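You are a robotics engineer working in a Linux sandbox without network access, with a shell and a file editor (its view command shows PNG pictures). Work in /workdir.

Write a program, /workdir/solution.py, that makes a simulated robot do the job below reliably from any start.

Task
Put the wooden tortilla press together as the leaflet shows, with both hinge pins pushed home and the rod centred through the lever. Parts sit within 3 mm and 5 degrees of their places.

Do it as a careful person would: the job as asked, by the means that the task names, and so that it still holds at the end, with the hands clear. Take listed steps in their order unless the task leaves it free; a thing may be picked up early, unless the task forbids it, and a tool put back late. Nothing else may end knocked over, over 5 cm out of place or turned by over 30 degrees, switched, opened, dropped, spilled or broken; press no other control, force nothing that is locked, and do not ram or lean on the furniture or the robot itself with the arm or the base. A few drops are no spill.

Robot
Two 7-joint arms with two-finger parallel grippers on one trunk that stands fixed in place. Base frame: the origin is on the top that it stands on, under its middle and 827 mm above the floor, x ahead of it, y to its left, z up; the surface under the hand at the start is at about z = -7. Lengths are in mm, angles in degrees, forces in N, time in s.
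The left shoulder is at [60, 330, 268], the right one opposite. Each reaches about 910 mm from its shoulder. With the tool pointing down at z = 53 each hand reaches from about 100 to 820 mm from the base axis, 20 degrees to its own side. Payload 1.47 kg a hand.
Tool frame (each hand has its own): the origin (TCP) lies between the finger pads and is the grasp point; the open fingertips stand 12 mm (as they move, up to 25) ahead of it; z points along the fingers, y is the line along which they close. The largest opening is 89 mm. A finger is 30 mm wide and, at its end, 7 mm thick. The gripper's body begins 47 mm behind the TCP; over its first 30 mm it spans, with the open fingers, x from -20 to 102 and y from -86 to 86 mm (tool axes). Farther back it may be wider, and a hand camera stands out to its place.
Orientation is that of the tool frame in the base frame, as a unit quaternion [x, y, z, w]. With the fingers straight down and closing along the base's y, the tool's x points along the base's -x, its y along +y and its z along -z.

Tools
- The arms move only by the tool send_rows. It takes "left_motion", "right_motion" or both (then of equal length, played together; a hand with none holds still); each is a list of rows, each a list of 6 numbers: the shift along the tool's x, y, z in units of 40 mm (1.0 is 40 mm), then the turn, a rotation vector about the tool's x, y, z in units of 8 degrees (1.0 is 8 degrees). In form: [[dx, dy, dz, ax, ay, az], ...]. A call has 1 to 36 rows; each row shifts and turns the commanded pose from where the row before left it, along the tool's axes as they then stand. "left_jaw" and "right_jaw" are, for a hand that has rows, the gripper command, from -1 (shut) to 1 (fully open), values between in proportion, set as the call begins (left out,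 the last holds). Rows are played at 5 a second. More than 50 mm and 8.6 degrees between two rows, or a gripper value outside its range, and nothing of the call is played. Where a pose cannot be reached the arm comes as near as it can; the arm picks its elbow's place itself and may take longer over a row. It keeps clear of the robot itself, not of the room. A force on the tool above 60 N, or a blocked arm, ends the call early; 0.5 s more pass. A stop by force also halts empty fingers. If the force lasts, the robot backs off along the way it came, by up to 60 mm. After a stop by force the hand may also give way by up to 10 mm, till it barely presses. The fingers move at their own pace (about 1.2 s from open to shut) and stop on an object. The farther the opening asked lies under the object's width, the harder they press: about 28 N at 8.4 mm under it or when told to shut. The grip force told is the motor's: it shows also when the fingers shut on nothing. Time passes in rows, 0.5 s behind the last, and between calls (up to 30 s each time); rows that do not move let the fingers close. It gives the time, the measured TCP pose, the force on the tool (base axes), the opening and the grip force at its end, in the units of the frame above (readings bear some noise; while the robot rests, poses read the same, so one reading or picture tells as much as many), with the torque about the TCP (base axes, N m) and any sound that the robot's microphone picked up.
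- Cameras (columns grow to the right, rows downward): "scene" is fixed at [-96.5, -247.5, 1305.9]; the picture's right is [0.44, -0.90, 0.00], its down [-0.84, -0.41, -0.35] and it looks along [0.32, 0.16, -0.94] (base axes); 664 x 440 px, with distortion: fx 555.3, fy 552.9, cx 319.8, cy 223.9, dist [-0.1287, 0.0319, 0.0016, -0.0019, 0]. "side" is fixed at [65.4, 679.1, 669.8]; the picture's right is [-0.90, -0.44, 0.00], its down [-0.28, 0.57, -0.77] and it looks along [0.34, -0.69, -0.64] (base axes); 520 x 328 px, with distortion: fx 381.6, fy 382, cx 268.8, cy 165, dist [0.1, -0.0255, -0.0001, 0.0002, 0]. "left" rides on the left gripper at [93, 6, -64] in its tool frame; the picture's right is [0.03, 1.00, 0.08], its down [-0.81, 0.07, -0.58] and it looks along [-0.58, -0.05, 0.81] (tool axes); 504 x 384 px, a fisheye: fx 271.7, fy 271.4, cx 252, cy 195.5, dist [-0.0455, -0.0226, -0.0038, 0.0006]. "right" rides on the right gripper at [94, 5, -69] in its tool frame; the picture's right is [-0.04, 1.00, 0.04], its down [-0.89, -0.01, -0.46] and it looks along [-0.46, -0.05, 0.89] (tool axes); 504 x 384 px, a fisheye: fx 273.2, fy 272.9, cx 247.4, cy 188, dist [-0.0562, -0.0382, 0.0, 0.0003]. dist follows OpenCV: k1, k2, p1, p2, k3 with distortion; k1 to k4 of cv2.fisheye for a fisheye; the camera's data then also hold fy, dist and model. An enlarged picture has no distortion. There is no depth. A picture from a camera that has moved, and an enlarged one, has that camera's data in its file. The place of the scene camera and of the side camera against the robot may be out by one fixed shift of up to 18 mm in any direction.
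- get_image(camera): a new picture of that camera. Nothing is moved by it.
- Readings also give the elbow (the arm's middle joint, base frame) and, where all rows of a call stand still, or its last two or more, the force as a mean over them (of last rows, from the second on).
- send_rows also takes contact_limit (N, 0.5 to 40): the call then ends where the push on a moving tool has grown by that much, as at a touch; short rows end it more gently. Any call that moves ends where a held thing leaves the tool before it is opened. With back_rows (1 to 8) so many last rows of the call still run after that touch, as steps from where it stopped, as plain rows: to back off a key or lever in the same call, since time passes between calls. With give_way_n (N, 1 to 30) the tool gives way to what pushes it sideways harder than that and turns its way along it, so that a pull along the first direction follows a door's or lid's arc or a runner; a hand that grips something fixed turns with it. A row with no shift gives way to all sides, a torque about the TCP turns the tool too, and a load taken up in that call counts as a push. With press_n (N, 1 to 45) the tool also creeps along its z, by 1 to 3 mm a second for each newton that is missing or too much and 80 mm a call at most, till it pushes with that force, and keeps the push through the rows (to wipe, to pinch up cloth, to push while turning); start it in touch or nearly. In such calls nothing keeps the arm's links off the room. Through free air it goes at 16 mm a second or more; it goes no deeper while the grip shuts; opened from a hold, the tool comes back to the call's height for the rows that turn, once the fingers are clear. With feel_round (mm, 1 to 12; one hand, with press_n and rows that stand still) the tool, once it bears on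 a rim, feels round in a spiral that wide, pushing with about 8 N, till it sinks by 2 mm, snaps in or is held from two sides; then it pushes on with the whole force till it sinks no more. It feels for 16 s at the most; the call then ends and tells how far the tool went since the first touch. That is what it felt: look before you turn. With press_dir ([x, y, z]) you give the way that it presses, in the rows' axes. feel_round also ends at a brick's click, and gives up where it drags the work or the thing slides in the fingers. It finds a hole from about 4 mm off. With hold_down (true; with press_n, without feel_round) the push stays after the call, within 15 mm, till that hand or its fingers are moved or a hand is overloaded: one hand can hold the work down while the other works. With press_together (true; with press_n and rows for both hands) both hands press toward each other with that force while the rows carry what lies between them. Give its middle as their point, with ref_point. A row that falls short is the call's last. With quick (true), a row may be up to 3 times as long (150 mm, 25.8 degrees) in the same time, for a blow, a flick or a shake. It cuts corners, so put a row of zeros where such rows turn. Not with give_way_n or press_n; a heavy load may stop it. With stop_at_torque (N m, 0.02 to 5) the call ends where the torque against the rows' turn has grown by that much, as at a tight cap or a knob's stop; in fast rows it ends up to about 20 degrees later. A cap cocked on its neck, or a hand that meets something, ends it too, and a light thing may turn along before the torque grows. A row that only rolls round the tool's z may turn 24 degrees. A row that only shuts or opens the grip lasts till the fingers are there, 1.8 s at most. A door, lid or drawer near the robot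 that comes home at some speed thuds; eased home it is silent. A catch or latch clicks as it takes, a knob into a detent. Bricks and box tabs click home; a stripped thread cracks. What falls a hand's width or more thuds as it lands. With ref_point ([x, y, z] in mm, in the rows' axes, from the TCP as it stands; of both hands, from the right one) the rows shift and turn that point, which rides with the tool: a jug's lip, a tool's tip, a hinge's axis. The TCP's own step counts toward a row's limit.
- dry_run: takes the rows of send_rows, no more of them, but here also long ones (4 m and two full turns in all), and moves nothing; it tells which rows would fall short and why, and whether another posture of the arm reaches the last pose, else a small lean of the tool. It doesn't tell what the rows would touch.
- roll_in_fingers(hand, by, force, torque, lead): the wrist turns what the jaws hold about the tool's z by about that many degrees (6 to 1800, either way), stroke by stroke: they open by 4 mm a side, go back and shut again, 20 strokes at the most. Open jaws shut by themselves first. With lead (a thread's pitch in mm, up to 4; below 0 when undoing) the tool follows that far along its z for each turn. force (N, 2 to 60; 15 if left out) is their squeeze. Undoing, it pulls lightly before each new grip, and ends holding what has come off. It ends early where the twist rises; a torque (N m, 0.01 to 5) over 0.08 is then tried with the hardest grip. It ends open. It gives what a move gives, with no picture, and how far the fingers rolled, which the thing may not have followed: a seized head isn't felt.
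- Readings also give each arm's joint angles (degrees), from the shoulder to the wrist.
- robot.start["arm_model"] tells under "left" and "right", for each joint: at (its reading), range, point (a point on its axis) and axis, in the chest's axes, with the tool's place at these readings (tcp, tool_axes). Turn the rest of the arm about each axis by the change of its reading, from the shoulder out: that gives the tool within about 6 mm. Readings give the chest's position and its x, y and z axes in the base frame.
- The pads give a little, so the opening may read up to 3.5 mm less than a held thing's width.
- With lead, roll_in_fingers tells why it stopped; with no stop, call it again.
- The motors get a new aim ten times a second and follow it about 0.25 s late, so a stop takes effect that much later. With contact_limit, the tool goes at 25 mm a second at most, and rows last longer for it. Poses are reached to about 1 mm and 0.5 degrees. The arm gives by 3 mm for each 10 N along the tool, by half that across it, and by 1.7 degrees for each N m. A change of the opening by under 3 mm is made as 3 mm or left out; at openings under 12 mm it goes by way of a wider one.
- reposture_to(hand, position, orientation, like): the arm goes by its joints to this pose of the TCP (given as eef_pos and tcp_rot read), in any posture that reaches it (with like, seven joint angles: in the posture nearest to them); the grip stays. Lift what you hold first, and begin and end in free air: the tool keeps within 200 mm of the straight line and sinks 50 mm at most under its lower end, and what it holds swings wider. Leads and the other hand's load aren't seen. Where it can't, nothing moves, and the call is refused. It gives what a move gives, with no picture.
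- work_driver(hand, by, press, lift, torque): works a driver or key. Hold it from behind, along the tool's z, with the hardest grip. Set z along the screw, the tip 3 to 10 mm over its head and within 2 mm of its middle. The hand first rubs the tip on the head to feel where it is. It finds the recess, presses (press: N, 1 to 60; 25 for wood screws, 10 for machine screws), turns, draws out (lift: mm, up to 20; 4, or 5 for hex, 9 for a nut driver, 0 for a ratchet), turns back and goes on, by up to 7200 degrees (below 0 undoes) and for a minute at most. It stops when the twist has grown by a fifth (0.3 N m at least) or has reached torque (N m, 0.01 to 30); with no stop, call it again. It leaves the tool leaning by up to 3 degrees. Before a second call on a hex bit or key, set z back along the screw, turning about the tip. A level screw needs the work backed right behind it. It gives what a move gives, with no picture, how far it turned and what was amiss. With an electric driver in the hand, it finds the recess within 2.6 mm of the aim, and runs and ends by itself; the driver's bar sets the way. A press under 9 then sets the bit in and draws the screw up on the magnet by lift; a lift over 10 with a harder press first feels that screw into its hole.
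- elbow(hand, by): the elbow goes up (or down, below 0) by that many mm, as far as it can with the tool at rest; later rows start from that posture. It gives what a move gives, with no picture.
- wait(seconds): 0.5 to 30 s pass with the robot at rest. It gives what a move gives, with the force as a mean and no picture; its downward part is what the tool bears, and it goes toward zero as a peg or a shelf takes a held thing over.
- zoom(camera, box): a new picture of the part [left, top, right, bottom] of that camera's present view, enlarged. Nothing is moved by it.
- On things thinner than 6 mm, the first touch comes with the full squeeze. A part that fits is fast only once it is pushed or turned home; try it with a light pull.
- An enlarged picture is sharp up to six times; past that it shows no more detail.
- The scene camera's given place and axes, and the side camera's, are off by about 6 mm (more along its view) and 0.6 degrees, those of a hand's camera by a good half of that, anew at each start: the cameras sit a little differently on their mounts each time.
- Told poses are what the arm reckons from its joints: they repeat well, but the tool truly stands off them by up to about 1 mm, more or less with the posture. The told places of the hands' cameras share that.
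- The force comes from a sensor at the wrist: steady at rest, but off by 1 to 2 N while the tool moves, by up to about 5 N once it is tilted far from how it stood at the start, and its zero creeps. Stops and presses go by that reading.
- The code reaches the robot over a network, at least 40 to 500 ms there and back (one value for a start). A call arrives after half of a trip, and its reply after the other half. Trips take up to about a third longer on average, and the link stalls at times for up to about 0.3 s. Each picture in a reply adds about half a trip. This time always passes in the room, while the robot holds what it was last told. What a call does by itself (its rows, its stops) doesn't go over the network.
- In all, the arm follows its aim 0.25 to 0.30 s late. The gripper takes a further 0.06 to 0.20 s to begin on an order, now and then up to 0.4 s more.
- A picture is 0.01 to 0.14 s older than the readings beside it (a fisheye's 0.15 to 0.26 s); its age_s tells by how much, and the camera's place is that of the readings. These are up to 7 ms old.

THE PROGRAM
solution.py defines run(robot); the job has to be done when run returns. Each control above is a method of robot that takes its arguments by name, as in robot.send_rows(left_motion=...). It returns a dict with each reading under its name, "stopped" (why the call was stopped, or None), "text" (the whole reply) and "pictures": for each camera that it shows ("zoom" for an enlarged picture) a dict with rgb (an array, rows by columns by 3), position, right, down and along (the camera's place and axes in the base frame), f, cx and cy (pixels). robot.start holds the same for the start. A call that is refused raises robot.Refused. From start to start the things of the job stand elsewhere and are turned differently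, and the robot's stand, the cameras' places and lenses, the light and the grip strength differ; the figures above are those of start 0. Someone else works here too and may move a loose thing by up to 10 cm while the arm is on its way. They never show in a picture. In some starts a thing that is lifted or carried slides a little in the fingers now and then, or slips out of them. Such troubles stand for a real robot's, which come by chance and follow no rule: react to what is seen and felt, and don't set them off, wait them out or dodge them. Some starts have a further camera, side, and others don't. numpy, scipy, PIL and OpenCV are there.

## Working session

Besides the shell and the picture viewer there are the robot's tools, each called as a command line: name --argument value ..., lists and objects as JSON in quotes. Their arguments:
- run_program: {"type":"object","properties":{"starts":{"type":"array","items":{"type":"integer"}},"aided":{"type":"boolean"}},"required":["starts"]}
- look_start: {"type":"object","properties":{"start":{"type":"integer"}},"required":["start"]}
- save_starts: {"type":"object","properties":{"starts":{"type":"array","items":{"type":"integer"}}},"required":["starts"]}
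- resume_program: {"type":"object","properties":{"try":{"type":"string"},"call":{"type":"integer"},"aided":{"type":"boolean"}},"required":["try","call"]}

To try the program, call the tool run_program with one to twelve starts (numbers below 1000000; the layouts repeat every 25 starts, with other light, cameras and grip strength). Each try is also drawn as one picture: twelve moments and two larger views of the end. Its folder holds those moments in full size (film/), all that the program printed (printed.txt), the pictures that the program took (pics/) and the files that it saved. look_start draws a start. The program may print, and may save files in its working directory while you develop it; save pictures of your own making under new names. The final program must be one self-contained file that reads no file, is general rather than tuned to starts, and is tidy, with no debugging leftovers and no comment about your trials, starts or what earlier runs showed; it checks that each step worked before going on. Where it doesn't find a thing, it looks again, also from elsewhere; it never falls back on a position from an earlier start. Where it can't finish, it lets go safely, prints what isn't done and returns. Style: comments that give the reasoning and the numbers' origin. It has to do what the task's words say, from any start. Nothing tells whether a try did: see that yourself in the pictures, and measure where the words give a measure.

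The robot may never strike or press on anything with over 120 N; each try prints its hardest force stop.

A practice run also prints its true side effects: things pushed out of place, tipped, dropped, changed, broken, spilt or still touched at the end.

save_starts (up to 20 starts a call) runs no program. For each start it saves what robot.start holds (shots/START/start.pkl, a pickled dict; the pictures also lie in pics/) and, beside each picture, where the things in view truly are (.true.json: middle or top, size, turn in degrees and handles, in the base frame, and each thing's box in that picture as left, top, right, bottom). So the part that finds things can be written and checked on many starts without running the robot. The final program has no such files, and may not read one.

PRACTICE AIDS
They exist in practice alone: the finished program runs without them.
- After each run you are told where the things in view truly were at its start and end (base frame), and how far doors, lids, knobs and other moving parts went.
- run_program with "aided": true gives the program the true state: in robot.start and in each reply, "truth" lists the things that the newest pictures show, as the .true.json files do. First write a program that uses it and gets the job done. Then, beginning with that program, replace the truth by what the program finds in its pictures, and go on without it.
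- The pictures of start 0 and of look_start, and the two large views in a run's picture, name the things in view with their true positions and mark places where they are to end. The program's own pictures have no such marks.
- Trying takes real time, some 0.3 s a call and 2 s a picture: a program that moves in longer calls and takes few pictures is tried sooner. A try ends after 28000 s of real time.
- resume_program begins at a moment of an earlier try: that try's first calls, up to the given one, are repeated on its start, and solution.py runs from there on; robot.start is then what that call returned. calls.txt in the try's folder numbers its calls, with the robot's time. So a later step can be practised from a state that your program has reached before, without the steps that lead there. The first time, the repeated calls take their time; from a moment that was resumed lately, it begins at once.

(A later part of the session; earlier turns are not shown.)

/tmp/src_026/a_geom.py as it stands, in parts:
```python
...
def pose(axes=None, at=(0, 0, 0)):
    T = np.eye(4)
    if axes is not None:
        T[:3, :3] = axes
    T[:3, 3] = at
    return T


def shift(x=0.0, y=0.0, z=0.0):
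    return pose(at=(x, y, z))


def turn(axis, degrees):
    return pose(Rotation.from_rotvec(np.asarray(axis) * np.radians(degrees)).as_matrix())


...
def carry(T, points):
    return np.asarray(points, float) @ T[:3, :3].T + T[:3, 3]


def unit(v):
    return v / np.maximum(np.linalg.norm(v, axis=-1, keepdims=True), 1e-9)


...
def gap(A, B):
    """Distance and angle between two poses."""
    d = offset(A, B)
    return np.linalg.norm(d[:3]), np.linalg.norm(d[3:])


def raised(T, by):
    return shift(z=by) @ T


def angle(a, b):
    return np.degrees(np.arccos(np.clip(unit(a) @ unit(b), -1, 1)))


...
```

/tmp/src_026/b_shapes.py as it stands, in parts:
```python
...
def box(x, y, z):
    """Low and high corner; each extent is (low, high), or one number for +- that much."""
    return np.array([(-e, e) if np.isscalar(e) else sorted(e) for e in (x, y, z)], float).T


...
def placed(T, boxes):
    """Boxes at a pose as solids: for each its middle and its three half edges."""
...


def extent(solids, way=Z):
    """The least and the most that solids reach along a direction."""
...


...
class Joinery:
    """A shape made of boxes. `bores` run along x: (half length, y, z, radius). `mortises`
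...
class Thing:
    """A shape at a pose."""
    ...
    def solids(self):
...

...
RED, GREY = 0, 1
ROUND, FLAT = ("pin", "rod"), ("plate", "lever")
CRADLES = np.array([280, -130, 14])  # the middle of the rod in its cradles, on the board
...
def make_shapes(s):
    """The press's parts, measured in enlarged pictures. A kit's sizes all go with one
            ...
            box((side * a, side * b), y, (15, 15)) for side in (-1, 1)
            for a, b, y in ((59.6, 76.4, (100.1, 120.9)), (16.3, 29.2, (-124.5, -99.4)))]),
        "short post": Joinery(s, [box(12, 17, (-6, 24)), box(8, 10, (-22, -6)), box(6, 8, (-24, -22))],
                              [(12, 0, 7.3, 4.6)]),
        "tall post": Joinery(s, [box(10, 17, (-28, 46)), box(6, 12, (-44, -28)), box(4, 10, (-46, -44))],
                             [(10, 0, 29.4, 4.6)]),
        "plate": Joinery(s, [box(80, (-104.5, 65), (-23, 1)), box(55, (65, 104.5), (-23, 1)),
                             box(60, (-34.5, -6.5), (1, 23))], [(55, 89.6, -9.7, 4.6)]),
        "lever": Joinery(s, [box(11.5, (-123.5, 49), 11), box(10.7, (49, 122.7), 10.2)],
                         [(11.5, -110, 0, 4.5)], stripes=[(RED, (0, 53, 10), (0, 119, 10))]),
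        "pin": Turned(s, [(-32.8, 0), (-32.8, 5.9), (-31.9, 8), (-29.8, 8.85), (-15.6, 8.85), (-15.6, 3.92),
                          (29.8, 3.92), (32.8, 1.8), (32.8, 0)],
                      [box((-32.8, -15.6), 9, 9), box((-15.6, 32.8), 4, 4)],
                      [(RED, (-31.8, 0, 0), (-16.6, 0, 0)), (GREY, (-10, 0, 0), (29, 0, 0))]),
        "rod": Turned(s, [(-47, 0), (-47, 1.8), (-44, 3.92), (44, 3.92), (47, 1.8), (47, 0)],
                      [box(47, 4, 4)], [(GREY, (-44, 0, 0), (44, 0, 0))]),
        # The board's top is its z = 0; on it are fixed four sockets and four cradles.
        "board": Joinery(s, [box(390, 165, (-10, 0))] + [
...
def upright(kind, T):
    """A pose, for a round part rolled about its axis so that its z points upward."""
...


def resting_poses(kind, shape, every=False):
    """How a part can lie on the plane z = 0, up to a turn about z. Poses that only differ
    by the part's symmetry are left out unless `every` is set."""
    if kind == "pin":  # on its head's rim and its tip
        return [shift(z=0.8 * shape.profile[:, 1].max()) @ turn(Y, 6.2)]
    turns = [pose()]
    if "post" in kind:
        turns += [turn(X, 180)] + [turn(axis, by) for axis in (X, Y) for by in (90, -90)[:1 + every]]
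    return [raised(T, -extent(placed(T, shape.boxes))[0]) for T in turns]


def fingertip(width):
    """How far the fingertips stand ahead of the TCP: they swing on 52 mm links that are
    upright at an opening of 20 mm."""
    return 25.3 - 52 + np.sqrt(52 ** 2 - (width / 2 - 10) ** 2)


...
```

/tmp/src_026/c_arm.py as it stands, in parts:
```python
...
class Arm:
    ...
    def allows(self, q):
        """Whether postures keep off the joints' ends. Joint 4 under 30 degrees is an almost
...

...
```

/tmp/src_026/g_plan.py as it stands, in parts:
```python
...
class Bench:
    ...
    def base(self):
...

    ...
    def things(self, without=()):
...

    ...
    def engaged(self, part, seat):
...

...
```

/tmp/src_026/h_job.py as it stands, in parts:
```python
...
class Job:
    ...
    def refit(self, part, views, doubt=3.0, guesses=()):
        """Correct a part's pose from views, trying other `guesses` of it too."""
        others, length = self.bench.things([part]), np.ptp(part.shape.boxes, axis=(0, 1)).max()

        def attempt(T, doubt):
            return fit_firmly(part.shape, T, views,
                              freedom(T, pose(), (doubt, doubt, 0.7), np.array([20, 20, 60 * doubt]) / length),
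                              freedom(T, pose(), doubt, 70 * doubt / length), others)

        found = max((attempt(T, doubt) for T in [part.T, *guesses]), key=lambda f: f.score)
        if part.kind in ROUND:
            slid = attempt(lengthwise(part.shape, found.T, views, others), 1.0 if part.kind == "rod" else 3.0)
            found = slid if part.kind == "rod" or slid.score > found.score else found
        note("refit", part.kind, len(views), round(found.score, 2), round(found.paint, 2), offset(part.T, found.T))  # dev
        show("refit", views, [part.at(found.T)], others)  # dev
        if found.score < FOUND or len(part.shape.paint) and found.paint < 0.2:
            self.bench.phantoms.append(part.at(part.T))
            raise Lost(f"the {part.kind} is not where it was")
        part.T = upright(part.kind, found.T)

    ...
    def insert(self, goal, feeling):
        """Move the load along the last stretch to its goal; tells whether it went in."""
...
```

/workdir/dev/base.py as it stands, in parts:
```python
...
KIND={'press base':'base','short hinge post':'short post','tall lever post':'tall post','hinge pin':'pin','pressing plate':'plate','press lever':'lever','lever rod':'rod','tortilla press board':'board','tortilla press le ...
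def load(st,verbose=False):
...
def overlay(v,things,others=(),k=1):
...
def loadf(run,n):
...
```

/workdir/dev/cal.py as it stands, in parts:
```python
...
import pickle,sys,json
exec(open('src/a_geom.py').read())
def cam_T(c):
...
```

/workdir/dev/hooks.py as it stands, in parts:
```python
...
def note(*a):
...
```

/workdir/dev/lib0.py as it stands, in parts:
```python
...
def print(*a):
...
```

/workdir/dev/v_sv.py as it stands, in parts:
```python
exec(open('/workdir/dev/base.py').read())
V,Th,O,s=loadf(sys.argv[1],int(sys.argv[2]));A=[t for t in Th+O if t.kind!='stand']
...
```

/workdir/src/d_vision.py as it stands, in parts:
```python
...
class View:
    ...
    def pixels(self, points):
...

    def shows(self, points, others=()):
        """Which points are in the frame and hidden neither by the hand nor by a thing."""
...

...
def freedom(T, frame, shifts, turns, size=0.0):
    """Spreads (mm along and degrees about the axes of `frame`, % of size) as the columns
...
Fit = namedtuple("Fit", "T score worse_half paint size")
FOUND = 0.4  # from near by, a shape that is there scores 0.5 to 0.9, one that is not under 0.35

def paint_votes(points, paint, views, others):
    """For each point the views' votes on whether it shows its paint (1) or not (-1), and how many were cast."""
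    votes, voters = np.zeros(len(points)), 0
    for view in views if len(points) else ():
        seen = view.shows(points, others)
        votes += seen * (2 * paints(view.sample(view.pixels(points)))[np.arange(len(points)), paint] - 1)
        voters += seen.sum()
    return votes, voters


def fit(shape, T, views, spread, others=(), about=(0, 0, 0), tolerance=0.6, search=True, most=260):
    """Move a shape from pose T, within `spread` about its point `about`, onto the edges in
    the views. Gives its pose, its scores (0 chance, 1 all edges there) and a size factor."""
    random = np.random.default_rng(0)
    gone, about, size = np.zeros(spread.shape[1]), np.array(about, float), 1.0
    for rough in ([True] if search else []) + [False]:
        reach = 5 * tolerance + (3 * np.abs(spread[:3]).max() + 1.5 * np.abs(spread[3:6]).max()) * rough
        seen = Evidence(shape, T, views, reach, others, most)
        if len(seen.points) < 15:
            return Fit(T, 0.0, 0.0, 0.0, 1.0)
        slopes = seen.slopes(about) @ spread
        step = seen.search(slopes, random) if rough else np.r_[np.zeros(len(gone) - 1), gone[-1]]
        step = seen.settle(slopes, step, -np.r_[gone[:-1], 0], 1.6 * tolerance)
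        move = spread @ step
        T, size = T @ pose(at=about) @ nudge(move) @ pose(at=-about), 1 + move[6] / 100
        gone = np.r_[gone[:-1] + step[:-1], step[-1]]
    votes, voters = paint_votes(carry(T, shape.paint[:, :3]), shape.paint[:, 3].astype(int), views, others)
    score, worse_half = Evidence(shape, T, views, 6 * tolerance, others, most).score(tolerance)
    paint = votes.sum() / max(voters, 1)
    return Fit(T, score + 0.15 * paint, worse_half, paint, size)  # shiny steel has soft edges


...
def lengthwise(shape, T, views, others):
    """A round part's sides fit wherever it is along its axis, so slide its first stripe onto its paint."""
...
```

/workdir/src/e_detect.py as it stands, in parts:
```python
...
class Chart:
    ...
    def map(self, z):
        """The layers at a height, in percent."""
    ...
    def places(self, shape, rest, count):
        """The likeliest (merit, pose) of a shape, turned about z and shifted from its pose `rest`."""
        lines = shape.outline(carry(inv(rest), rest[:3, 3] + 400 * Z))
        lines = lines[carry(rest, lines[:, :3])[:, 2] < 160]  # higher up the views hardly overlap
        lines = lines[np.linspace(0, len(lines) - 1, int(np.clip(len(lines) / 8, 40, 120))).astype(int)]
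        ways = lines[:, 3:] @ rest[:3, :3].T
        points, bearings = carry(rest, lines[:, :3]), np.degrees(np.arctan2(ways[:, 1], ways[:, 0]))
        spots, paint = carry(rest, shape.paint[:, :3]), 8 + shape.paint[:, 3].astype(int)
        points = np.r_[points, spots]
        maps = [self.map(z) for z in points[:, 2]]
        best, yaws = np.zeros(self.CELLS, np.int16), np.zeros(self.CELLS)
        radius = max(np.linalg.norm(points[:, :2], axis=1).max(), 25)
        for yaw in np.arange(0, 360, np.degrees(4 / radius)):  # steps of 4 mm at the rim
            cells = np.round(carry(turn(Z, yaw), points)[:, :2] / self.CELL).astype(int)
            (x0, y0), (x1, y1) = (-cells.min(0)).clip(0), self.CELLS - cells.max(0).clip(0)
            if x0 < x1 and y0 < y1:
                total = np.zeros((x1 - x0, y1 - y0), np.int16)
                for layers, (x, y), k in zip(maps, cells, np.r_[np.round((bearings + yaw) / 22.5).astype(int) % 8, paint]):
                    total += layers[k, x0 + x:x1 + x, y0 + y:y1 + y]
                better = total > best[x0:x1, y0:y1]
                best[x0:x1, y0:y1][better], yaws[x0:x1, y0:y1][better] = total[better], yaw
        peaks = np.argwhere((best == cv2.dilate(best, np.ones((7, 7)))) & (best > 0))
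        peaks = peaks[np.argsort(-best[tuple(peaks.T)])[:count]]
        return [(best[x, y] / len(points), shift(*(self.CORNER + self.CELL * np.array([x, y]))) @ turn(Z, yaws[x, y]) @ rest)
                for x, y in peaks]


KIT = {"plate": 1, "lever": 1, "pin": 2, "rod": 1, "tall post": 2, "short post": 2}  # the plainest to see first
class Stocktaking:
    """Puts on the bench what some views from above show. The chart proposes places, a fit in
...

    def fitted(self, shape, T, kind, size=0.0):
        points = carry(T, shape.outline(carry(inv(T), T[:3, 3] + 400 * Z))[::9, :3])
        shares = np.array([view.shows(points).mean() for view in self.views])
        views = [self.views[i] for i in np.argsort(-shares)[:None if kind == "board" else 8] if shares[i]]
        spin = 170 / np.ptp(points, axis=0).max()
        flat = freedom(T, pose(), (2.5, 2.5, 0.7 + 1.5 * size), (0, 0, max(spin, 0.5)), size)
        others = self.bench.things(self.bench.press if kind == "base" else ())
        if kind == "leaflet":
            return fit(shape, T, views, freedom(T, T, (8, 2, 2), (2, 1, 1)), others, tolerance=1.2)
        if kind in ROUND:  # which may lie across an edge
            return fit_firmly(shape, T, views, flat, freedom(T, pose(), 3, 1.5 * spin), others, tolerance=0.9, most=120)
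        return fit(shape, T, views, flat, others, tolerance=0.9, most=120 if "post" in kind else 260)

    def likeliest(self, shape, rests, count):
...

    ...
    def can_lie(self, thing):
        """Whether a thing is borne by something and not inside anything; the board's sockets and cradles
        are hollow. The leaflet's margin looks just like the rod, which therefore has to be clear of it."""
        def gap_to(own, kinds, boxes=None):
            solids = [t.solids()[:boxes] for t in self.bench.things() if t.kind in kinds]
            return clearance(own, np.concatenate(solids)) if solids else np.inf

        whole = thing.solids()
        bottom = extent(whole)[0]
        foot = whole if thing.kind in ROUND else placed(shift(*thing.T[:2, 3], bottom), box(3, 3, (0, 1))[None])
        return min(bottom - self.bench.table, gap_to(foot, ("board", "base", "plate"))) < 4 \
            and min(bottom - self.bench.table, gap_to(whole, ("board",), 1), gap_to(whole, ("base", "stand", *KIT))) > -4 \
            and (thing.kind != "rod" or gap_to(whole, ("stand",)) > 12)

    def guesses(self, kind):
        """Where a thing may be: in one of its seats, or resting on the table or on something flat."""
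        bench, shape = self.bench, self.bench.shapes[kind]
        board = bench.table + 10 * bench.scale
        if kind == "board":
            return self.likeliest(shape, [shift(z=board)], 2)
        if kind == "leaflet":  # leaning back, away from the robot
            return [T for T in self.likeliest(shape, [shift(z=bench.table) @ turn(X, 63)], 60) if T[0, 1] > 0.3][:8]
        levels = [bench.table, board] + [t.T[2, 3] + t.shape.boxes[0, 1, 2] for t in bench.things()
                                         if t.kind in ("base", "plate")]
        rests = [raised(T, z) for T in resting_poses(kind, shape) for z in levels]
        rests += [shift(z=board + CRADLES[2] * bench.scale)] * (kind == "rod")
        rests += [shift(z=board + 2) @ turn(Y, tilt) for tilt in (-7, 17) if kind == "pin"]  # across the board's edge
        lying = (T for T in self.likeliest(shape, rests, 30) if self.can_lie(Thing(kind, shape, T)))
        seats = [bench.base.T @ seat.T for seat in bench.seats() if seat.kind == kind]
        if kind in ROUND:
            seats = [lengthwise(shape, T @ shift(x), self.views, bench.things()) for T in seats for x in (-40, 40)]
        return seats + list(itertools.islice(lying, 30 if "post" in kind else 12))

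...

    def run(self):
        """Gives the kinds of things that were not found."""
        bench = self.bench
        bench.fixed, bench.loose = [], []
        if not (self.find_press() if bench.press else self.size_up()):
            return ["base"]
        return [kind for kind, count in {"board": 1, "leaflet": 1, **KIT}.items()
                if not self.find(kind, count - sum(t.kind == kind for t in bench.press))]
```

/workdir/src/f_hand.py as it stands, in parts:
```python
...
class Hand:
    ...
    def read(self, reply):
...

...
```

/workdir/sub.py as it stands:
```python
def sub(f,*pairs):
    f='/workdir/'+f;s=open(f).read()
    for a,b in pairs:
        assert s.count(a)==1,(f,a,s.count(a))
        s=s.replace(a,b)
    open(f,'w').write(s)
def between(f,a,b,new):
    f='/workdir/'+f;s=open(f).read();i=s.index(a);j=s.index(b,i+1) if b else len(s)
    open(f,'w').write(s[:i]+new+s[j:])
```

```bash
cd /workdir && cat > /tmp/e.py <<'EOF'
import sys; sys.path.insert(0,'/workdir')
from sub import *
sub('src/b_shapes.py',
('''        "lever": Joinery(s, [box(11.5, (-123.5, 49), 11), box(10.7, (49, 122.7), 10.2)],
                         [(11.5, -110, 0, 4.5)],''','''        # The lever's bore counts fourfold, since it alone tells on which side the lever lies.
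        "lever": Joinery(s, [box(11.5, (-123.5, 49), 11), box(10.7, (49, 122.7), 10.2)],
                         4 * [(11.5, -110, 0, 4.5)],'''),
('''    turns = [pose()]
''','''    turns = [pose()] + [turn(Y, 90)] * (kind == "lever")
'''),
('''def fingertip(width):''','''def leaning_poses(kind, shape):
    """How a part that has fallen against something can stand on the plane z = 0: tilted from
    its resting poses, in steps that lift one end by 20 mm."""
    for rest in resting_poses(kind, shape):
        tilts = []
        for axis, way in ((X, Y), (Y, X)):
            step = min(25, np.degrees(20 / np.ptp(extent(placed(rest, shape.boxes), way))))
            most = 5 * (way is X) if kind in ROUND else min(3, int(45 / step))
            tilts.append([turn(axis, k * step) for k in range(-most, most + 1)])
        for roll, pitch in itertools.product(*tilts):
            yield raised(pitch @ roll @ rest, -extent(placed(pitch @ roll @ rest, shape.boxes))[0])


def fingertip(width):'''))
sub('src/a_geom.py',
('''def angle(a, b):''','''def backed(T, by):
    """A tool pose drawn back as steeply upward as the plane of its pads allows."""
    _, y, z = T[:3, :3].T
    return pose(at=by * unit(Z - y[2] * y - y[2] ** 2 * z)) @ T


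def angle(a, b):'''))
sub('src/e_detect.py',
('def fitted(self, shape, T, kind, size=0.0):','def fitted(self, shape, T, kind, size=0.0, leaning=False):'),
('''        if kind in ROUND:  # which may lie across an edge
''','''        if leaning:
            T = fit(shape, T, views, freedom(T, pose(), 3, min(2.5 * spin, 8)), others, tolerance=0.9, most=120).T
            return fit(shape, T, views, freedom(T, pose(), 1.5, min(spin, 4)), others, tolerance=0.9, most=120)
        if kind in ROUND:  # which may lie across an edge
'''),
('''        foot = whole if thing.kind in ROUND else placed(shift(*thing.T[:2, 3], bottom), box(3, 3, (0, 1))[None])
''','''        level = thing.kind not in ROUND and np.abs(thing.T[2, :3]).max() > 0.9995  # then its middle must be borne
        foot = placed(shift(*thing.T[:2, 3], bottom), box(3, 3, (0, 1))[None]) if level else whole
'''),
('gap_to(foot, ("board", "base", "plate"))','gap_to(foot, ("board", "base", *KIT))'))
between('src/e_detect.py','    def guesses(self, kind):','    def run(self):','''    def guesses(self, kind, leaning):
        """Where a thing may be: in one of its seats, or on the table or on something flat."""
        bench, shape = self.bench, self.bench.shapes[kind]
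        board = bench.table + 10 * bench.scale
        if kind == "board":
            return self.likeliest(shape, [shift(z=board)], 2)
        if kind == "leaflet":  # leaning back, away from the robot
            return [T for T in self.likeliest(shape, [shift(z=bench.table) @ turn(X, 63)], 60) if T[0, 1] > 0.3][:8]
        levels = [bench.table, board] + [t.T[2, 3] + t.shape.boxes[0, 1, 2] for t in bench.things()
                                         if t.kind in ("base", "plate")]
        levels += [board + 15 * bench.scale] * leaning  # on the sockets
        levels += [extent(t.solids())[1] for t in bench.things() if (t.kind, kind) == ("plate", "lever")]
        rests = [raised(T, z) for T in (leaning_poses if leaning else resting_poses)(kind, shape) for z in levels]
        rests += [shift(z=board + CRADLES[2] * bench.scale)] * (kind == "rod")
        lying = (T for T in self.likeliest(shape, rests, 30) if self.can_lie(Thing(kind, shape, T)))
        seats = [bench.base.T @ seat.T for seat in bench.seats() if seat.kind == kind]
        if kind in ROUND:
            seats = [lengthwise(shape, T @ shift(x), self.views, bench.things()) for T in seats for x in (-40, 40)]
        return seats + list(itertools.islice(lying, 30 if leaning or "post" in kind else 12))

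    def candidates(self, kind, leaning=False):
        """The things of a kind that the views bear out, each with its merit; most real ones have over 1."""
        bench, shape = self.bench, self.bench.shapes[kind]
        for T in self.guesses(kind, leaning):
            found = self.fitted(shape, T, kind, leaning=leaning)
            thing = Thing(kind, shape, upright(kind, found.T))
            possible = kind not in KIT or self.can_lie(thing) or any(bench.engaged(thing, s) for s in bench.seats())
            if possible and found.score > self.SEEN and (found.paint > 0.3 or not len(shape.paint)):
                refuted = any(t.kind == kind and gap(t.T, found.T)[0] < 5 for t in bench.phantoms)
                # A shadow can look just like the rod, but it does not lie in the cradles.
                cradled = any(np.linalg.norm(carry(t.T, CRADLES * bench.scale) - found.T[:3, 3]) < 20
                              for t in bench.fixed if (t.kind, kind) == ("board", "rod"))
                # With more freedom, a shape fits better by chance too.
                merit = found.score + found.worse_half + found.paint / 2 * (kind != "rod") - 0.2 * leaning
                thing.why = round(found.score, 2), round(found.worse_half, 2), round(found.paint, 2), leaning  # dev
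                yield merit + cradled - 2 * refuted, thing

    def find(self, kind, wanted):
        """Put up to so many things of a kind on the bench; tells whether all were found."""
        bench, candidates, chosen = self.bench, [], []
        for leaning in (False, True)[:1 + (kind in KIT)]:
            if sum(merit > 1 for merit, _ in chosen) >= wanted:
                break
            candidates, chosen = candidates + list(self.candidates(kind, leaning)), []
            for merit, thing in sorted(candidates, key=lambda candidate: -candidate[0]):
                if all(t.kind != kind or gap(t.T, thing.T)[0] > 15 for t in bench.press + [t for _, t in chosen]):
                    chosen.append((merit, thing))
        for k, (merit, thing) in enumerate(chosen[:wanted + 1]): note("  cand", kind, wanted - k, round(merit, 2), *thing.why, thing.T[:3, 3], thing.T[2, :3])  # dev
        for _, thing in chosen[:wanted]:
            (bench.loose if kind in KIT else bench.fixed).append(thing)
            bench.fixed += [Thing("stand", bench.shapes["leaflet's stand"], thing.T)] * (kind == "leaflet")
        return len(chosen) >= wanted

''')
EOF
python /tmp/e.py; python - <<'EOF'
import json
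t=json.load(open('/workdir/shots/4/pics/000_scene.true.json'))
for x in t['things'][:7]: print(x)
EOF
cat dev/v_sv.py
```

```text
{'name': 'press base', 'centre': [364.0, 5.0, 22.0], 'size': [169.0, 253.0, 28.0], 'yaw': -95.0, 'tilt': 0, 'foot_top_z': [8.0, 36.0], 'box': [278, 173, 388, 304]}
{'name': 'short hinge post', 'centre': [449.0, -196.0, 30.0], 'size': [22.0, 32.0, 45.0], 'yaw': -54.0, 'tilt': 0, 'foot_top_z': [8.0, 53.0], 'box': [426, 204, 443, 225]}
{'name': 'tall lever post', 'centre': [545.0, 23.0, 42.0], 'size': [19.0, 32.0, 86.0], 'yaw': -114.0, 'tilt': 0, 'foot_top_z': [-1.0, 85.0], 'box': [336, 145, 351, 171]}
{'name': 'hinge pin', 'centre': [611.0, 249.0, 5.0], 'size': [62.0, 17.0, 17.0], 'yaw': -63.0, 'tilt': 131, 'foot_top_z': [-10.0, 21.0], 'box': [245, 124, 260, 131]}
{'name': 'short hinge post', 'centre': [293.0, -211.0, 30.0], 'size': [22.0, 32.0, 45.0], 'yaw': -88.0, 'tilt': 0, 'foot_top_z': [8.0, 53.0], 'box': [425, 275, 439, 295]}
{'name': 'tall lever post', 'centre': [141.0, -131.0, 8.0], 'size': [19.0, 32.0, 86.0], 'yaw': 148.0, 'tilt': 90, 'foot_top_z': [-1.0, 17.0], 'box': [369, 332, 390, 377]}
{'name': 'hinge pin', 'centre': [423.0, -366.0, 12.0], 'size': [62.0, 17.0, 17.0], 'yaw': -56.0, 'tilt': 11, 'foot_top_z': [-2.0, 26.0], 'box': [495, 237, 520, 251]}
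exec(open('/workdir/dev/base.py').read())
V,Th,O,s=loadf(sys.argv[1],int(sys.argv[2]));A=[t for t in Th+O if t.kind!='stand']
ims=[cv2.resize(overlay(v,A,A),(330,330),interpolation=cv2.INTER_AREA) for v in V[-18:]]
ims+=[ims[0]*0]*(-len(ims)%6)
cv2.imwrite('v/a.jpg',np.vstack([np.hstack(ims[i:i+6]) for i in range(0,len(ims),6)])[...,::-1])
```

```bash
cd /workdir && cat > /tmp/e.py <<'EOF'
import sys; sys.path.insert(0,'/workdir')
from sub import *
sub('src/e_detect.py',
('found.paint / 2 * (kind != "rod") - 0.2 * leaning','(found.paint - 1) / 2 - 0.2 * leaning'),
('(found.paint > 0.3 or not len(shape.paint))','found.paint > 0.3'))
sub('src/d_vision.py',
('''    return Fit(T, score + 0.15 * paint, worse_half, paint, size)  # shiny steel has soft edges''',
 '''    score += 0.15 * paint  # shiny steel has soft edges
    return Fit(T, score, worse_half, paint if len(shape.paint) else 1.0, size)'''))
sub('src/h_job.py',('found.score < FOUND or len(part.shape.paint) and found.paint < 0.2','found.score < FOUND or found.paint < 0.2'))
EOF
python /tmp/e.py; cat > dev/t_re.py <<'EOF'
exec(open('/workdir/dev/base.py').read())
L=[];note=lambda *a:L.append(a)
class R: pass
def redo(run,n):
    D=pickle.load(open(f'/workdir/runs/{run}/f{n:03d}.pkl','rb'));V,Th,O,s=loadf(run,n)
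    r=R();r.start=pickle.load(open(f'/workdir/runs/{run}/start.pkl','rb'));j=Job(r);b=j.bench
    b.scale,b.shapes,b.table,b.press=s,make_shapes(s),D['table'],Th
    ov=[];i=0
    for k in D['sizes']: ov.append(V[i:i+k]);i+=k
    L.clear();S=Stocktaking(b,ov);miss=S.run()
    return j,S,miss,D.get('truth')
if __name__=='__main__':
  for a in sys.argv[1:]:
    run,n=a.split(':');t=time.time();j,S,miss,tr=redo(run,int(n));print(a,'missing',miss,round(time.time()-t),'s')
    for l in L:
        if 'cand' in l[0] and l[1] in KIT:
            e=min([np.linalg.norm(l[-2]-x['centre']) for x in tr or [] if KIND.get(x['name'])==l[1]],default=-1)
            if os.environ.get('ALL') or l[2]>0 and not 0<=e<4.5 or l[2]<=0 and 0<=e<4.5 or l[7] and l[2]>0: print(*l[1:],'err',round(e,1))
    pickle.dump((j.bench.scale,j.bench.table,[(t.kind,t.T) for t in j.bench.things() if t.kind!='stand']),open(f'/workdir/v/stock_{run}_{n}.pkl','wb'))
EOF
(ALL=1 python dev/t_re.py 026_start4:47 > /tmp/a.txt 2>&1 & ALL=1 python dev/t_re.py 026_start4:1 > /tmp/b.txt 2>&1; wait); cat /tmp/a.txt /tmp/b.txt
```

```text
026_start4:47 missing ['pin'] 43 s
lever 1 1.28 0.79 0.5 1.0 False [ 521.11 -296.25    9.48] [-1.  0.  0.] err -1
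lever 0 0.62 0.5 0.31 0.61 False [ 523.27 -276.93    9.21] [0. 0. 1.] err -1
rod 1 2.13 0.71 0.42 1.0 False [ 229.96 -246.26   21.47] [0. 0. 1.] err -1
tall post 2 1.55 0.81 0.74 1.0 False [544.59  23.51  42.1 ] [0. 0. 1.] err -1
tall post 1 1.14 0.61 0.53 1.0 False [ 140.3  -130.76    8.5 ] [-1. -0.  0.] err -1
tall post 0 0.87 0.51 0.37 1.0 False [429.84 -60.23 101.29] [0. 0. 1.] err -1
026_start4:1 missing [] 60 s
plate 1 1.12 0.59 0.53 1.0 False [347.33 266.55  29.28] [0. 0. 1.] err -1
plate 0 0.8 0.49 0.3 1.0 False [382.89 252.32  29.43] [0. 0. 1.] err -1
lever 1 1.22 0.76 0.48 0.97 False [ 502.03 -293.87   17.93] [0. 0. 1.] err -1
lever 0 0.62 0.52 0.33 0.55 False [ 504.7  -271.67   17.9 ] [0. 0. 1.] err -1
pin 2 0.77 0.73 0.33 0.81 True [ 422.05 -367.32   12.56] [ 0.26 -0.    0.97] err -1
pin 1 0.76 0.63 0.13 0.99 False [610.73 249.84   5.51] [-0.11  0.    0.99] err -1
pin 0 0.2 0.46 0.2 0.5 True [604.99 240.    20.14] [0.58 0.   0.81] err -1
rod 1 1.91 0.62 0.29 1.0 False [ 229.76 -246.53   21.51] [0. 0. 1.] err -1
tall post 2 1.58 0.81 0.77 1.0 False [544.54  23.41  42.08] [0. 0. 1.] err -1
tall post 1 1.13 0.61 0.52 1.0 False [ 140.29 -130.86    8.5 ] [-1.  0.  0.] err -1
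tall post 0 0.54 0.42 0.12 1.0 False [109.95  -9.11  42.19] [0. 0. 1.] err -1
short post 2 1.58 0.81 0.77 1.0 False [ 292.24 -211.73   31.04] [0. 0. 1.] err -1
short post 1 1.52 0.78 0.74 1.0 False [ 448.89 -196.2    31.  ] [0. 0. 1.] err -1
short post 0 0.92 0.61 0.31 1.0 False [92.47 -8.77 21.56] [0. 0. 1.] err -1
```

```bash
cd /workdir && cat > dev/v_at.py <<'EOF'
exec(open('/workdir/dev/base.py').read())
def crops(V,p,r=45,things=(),others=(),most=8):
    ims=[]
    for v in V:
        if not v.shows(np.array([p]))[0]: continue
        u=v.pixels(np.array(p));h=int(r*v.f/np.linalg.norm(v.T[:3,3]-p));im=np.pad(overlay(v,things,others,2),((2*h,2*h),(2*h,2*h),(0,0)))
        x,y=(2*u).astype(int)+2*h;ims.append(cv2.resize(im[y-2*h:y+2*h,x-2*h:x+2*h],(250,250),interpolation=cv2.INTER_CUBIC))
    ims=ims[:most];ims+=[ims[0]*0]*(-len(ims)%4)
    return np.vstack([np.hstack(ims[i:i+4]) for i in range(0,len(ims),4)])[...,::-1]
if __name__=='__main__':
    V,Th,O,s=loadf(sys.argv[1],int(sys.argv[2]));a=list(map(float,sys.argv[3:]))
    cv2.imwrite('v/a.jpg',crops(V,a[:3],*a[3:]))
EOF
python dev/v_at.py 026_start4 47 457 -308 39
```

```text
(no output)
```

View /workdir/v/a.jpg

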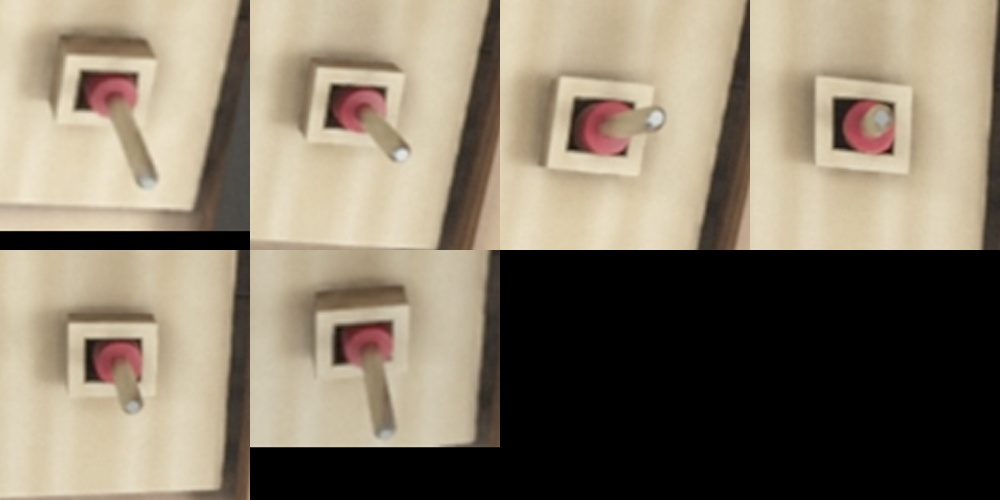

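```bash
cd /workdir && cat > /tmp/e.py <<'EOF'
import sys; sys.path.insert(0,'/workdir')
from sub import *
sub('src/d_vision.py',
('''    votes, voters = paint_votes(carry(T, shape.paint[:, :3]), shape.paint[:, 3].astype(int), views, others)
''','''    painted = shape.paint[(shape.paint[:, 3] == RED) | (abs(T[2, 0]) < 0.6)]  # on end, steel mirrors the table
    votes, voters = paint_votes(carry(T, painted[:, :3]), painted[:, 3].astype(int), views, others)
'''),('paint if len(shape.paint) else 1.0','paint if len(painted) else 1.0'))
EOF
python /tmp/e.py; cat > /tmp/t.py <<'EOF'
exec(open('/workdir/dev/t_re.py').read().split("if __name__")[0])
j,S,miss,_=redo('026_start4',47);b=j.bench
for l in L:
    if 'cand' in l[0] and l[1] in ROUND: print(*l[1:])
G=S.guesses('pin',True)
for i,T in enumerate(G):
    if np.linalg.norm(T[:3,3]-(457,-308,39))<25: f=S.fitted(b.shapes['pin'],T,'pin',leaning=True);print(i,T[:3,3],T[:3,0],np.array(f[1:4]),f.T[:3,3],f.T[:3,0])
f=S.fitted(b.shapes['pin'],shift(457,-308,39)@turn(Y,-89),'pin',leaning=True);print(np.array(f[1:4]),f.T[:3,3],f.T[:3,0],S.can_lie(Thing('pin',b.shapes['pin'],f.T)))
EOF
python /tmp/t.py
```

```text
pin 1 0.31 0.45 0.06 1.0 True [ 447.66 -303.94   37.58] [ 0.94 -0.    0.35]
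rod 1 2.13 0.71 0.42 1.0 False [ 229.96 -246.26   21.47] [0. 0. 1.]
[0.82 0.74 0.  ] [ 456.17 -308.34   38.69] [-0.    0.02  1.  ] False
```

```bash
cd /workdir && cat > /tmp/e.py <<'EOF'
import sys; sys.path.insert(0,'/workdir')
from sub import *
sub('src/d_vision.py',
('''    painted = shape.paint[(shape.paint[:, 3] == RED) | (abs(T[2, 0]) < 0.6)]  # on end, steel mirrors the table
    votes, voters = paint_votes(carry(T, painted[:, :3]), painted[:, 3].astype(int), views, others)
''','''    votes, voters = paint_votes(*painted(shape, T), views, others)
'''),('paint if len(painted) else 1.0','paint if voters else 1.0 - len(votes) / 24'),
('''def paint_votes(''','''def painted(shape, T):
    """The points at which a shape at a pose shows paint, and which. Steel on end mirrors the table instead."""
    shown = shape.paint[(shape.paint[:, 3] == RED) | (abs(T[2, 0]) < 0.6)]
    return carry(T, shown[:, :3]), shown[:, 3].astype(int)


def paint_votes('''))
sub('src/d_vision.py',('paint if voters else 1.0 - len(votes) / 24','paint if voters else 0.5 if len(votes) else 1.0'))
sub('src/e_detect.py',('''        spots, paint = carry(rest, shape.paint[:, :3]), 8 + shape.paint[:, 3].astype(int)
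''','''        spots, paint = painted(shape, rest)
'''),('''                for layers, (x, y), k in zip(maps, cells, np.r_[np.round((bearings + yaw) / 22.5).astype(int) % 8, paint]):
''','''                directions = np.round((bearings + yaw) / 22.5).astype(int) % 8
                for layers, (x, y), k in zip(maps, cells, np.r_[directions, 8 + paint]):
'''))
EOF
python /tmp/e.py; python /tmp/t.py
```

```text
pin 1 0.55 0.55 0.2 1.0 True [446.86 -81.68  88.38] [ 0.94 -0.    0.34]
pin 0 0.32 0.45 0.07 1.0 True [ 447.68 -303.95   37.48] [0.94 0.   0.35]
rod 1 2.13 0.71 0.42 1.0 False [ 229.96 -246.26   21.47] [0. 0. 1.]
4 [ 454.68 -307.96   39.81] [0.06 0.05 1.  ] [0.82 0.73 0.14] [ 456.13 -308.26   38.92] [-0.    0.01  1.  ]
5 [ 455.59 -309.05   39.81] [ 0.05 -0.06  1.  ] [0.82 0.73 0.14] [ 456.12 -308.26   38.92] [-0.    0.01  1.  ]
6 [ 460.9  -303.8    40.12] [0.31 0.23 0.92] [ 0.24 -0.    0.03] [ 463.51 -307.15   38.92] [0.4  0.06 0.91]
7 [ 456.18 -302.09   40.12] [0.11 0.37 0.92] [0.79 0.7  0.04] [ 456.03 -308.16   40.05] [-0.    0.02  1.  ]
8 [ 447.31 -303.49   40.12] [-0.32  0.21  0.92] [0.45 0.07 1.  ] [ 447.68 -303.95   37.48] [-0.27  0.23  0.94]
9 [ 453.7  -304.09   53.87] [0.07 0.02 1.  ] [ 0.56  0.51 -0.61] [ 455.94 -308.14   48.42] [0.01 0.02 1.  ]
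10 [ 464.14 -297.83   37.21] [0.47 0.46 0.75] [ 0.23 -0.03  0.29] [ 464.49 -301.9    36.18] [0.46 0.36 0.81]
11 [ 468.61 -306.71   37.21] [0.65 0.09 0.75] [0.33 0.03 0.03] [ 469.99 -306.14   36.35] [0.7  0.12 0.71]
12 [ 443.8  -299.9    37.21] [-0.46  0.47  0.75] [ 0.2   0.04 -0.03] [ 446.48 -299.86   35.65] [-0.51  0.49  0.71]
13 [ 439.28 -312.69   37.21] [-0.64 -0.16  0.75] [ 0.31 -0.    0.61] [ 440.18 -312.6    39.58] [-0.65 -0.19  0.74]
14 [ 439.38 -306.8    37.21] [-0.65  0.1   0.75] [ 0.31 -0.03  0.94] [ 439.72 -303.03   33.87] [-0.69  0.3   0.66]
15 [ 452.11 -303.2    53.87] [-0.05  0.06  1.  ] [ 0.57  0.52 -0.59] [ 455.94 -308.14   48.47] [0.01 0.02 1.  ]
16 [ 457.48 -316.16   40.12] [ 0.15 -0.36  0.92] [ 0.35  0.14 -0.04] [ 456.96 -313.93   38.93] [ 0.06 -0.31  0.95]
17 [ 467.04 -313.76   37.21] [ 0.6  -0.27  0.75] [ 0.17  0.   -0.19] [ 469.5  -312.13   36.19] [ 0.67 -0.18  0.72]
18 [ 444.33 -300.64   54.18] [-0.39  0.04  0.92] [0.22 0.04 0.33] [ 443.68 -303.53   46.08] [-0.48  0.18  0.86]
19 [ 458.36 -300.94   54.18] [0.34 0.18 0.92] [ 0.28 -0.01  0.62] [ 459.62 -301.41   51.33] [0.32 0.17 0.93]
22 [ 450.18 -293.98   54.18] [-0.13  0.36  0.92] [ 0.24  0.06 -0.43] [ 453.05 -300.58   49.89] [-0.09  0.27  0.96]
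23 [ 465.71 -291.24   31.38] [0.5  0.7  0.51] [ 0.23 -0.03  0.21] [ 466.68 -291.82   33.26] [0.58 0.61 0.54]
25 [ 461.42 -323.21   37.21] [ 0.31 -0.58  0.75] [ 0.26  0.   -0.16] [ 457.57 -321.11   35.78] [ 0.09 -0.68  0.73]
26 [ 458.06 -307.74   54.18] [ 0.36 -0.14  0.92] [0.39 0.26 0.5 ] [ 455.87 -307.53   51.43] [ 0.11 -0.26  0.96]
27 [ 462.14 -293.83   51.27] [0.47 0.46 0.75] [ 0.21 -0.04  0.18] [ 464.52 -296.44   44.27] [0.35 0.47 0.81]
28 [ 474.15 -302.94   31.38] [0.84 0.2  0.51] [ 0.17 -0.01 -0.28] [ 472.59 -304.96   30.33] [0.81 0.21 0.55]
29 [ 435.96 -308.13   31.38] [-0.86  0.03  0.51] [ 0.2  -0.05  0.02] [ 434.82 -307.11   30.61] [-0.89  0.05  0.46]
30 [ 474.04 -309.73   31.38] [ 0.86 -0.06  0.51] [ 0.25 -0.02 -0.21] [ 472.81 -308.54   33.15] [0.83 0.   0.56]
31 [ 435.76 -314.73   31.38] [-0.82 -0.28  0.51] [ 0.16 -0.08 -0.04] [ 436.03 -312.39   28.77] [-0.83 -0.28  0.48]
[0.82 0.69 0.15] [ 456.13 -308.26   38.87] [-0.    0.01  1.  ] True
```

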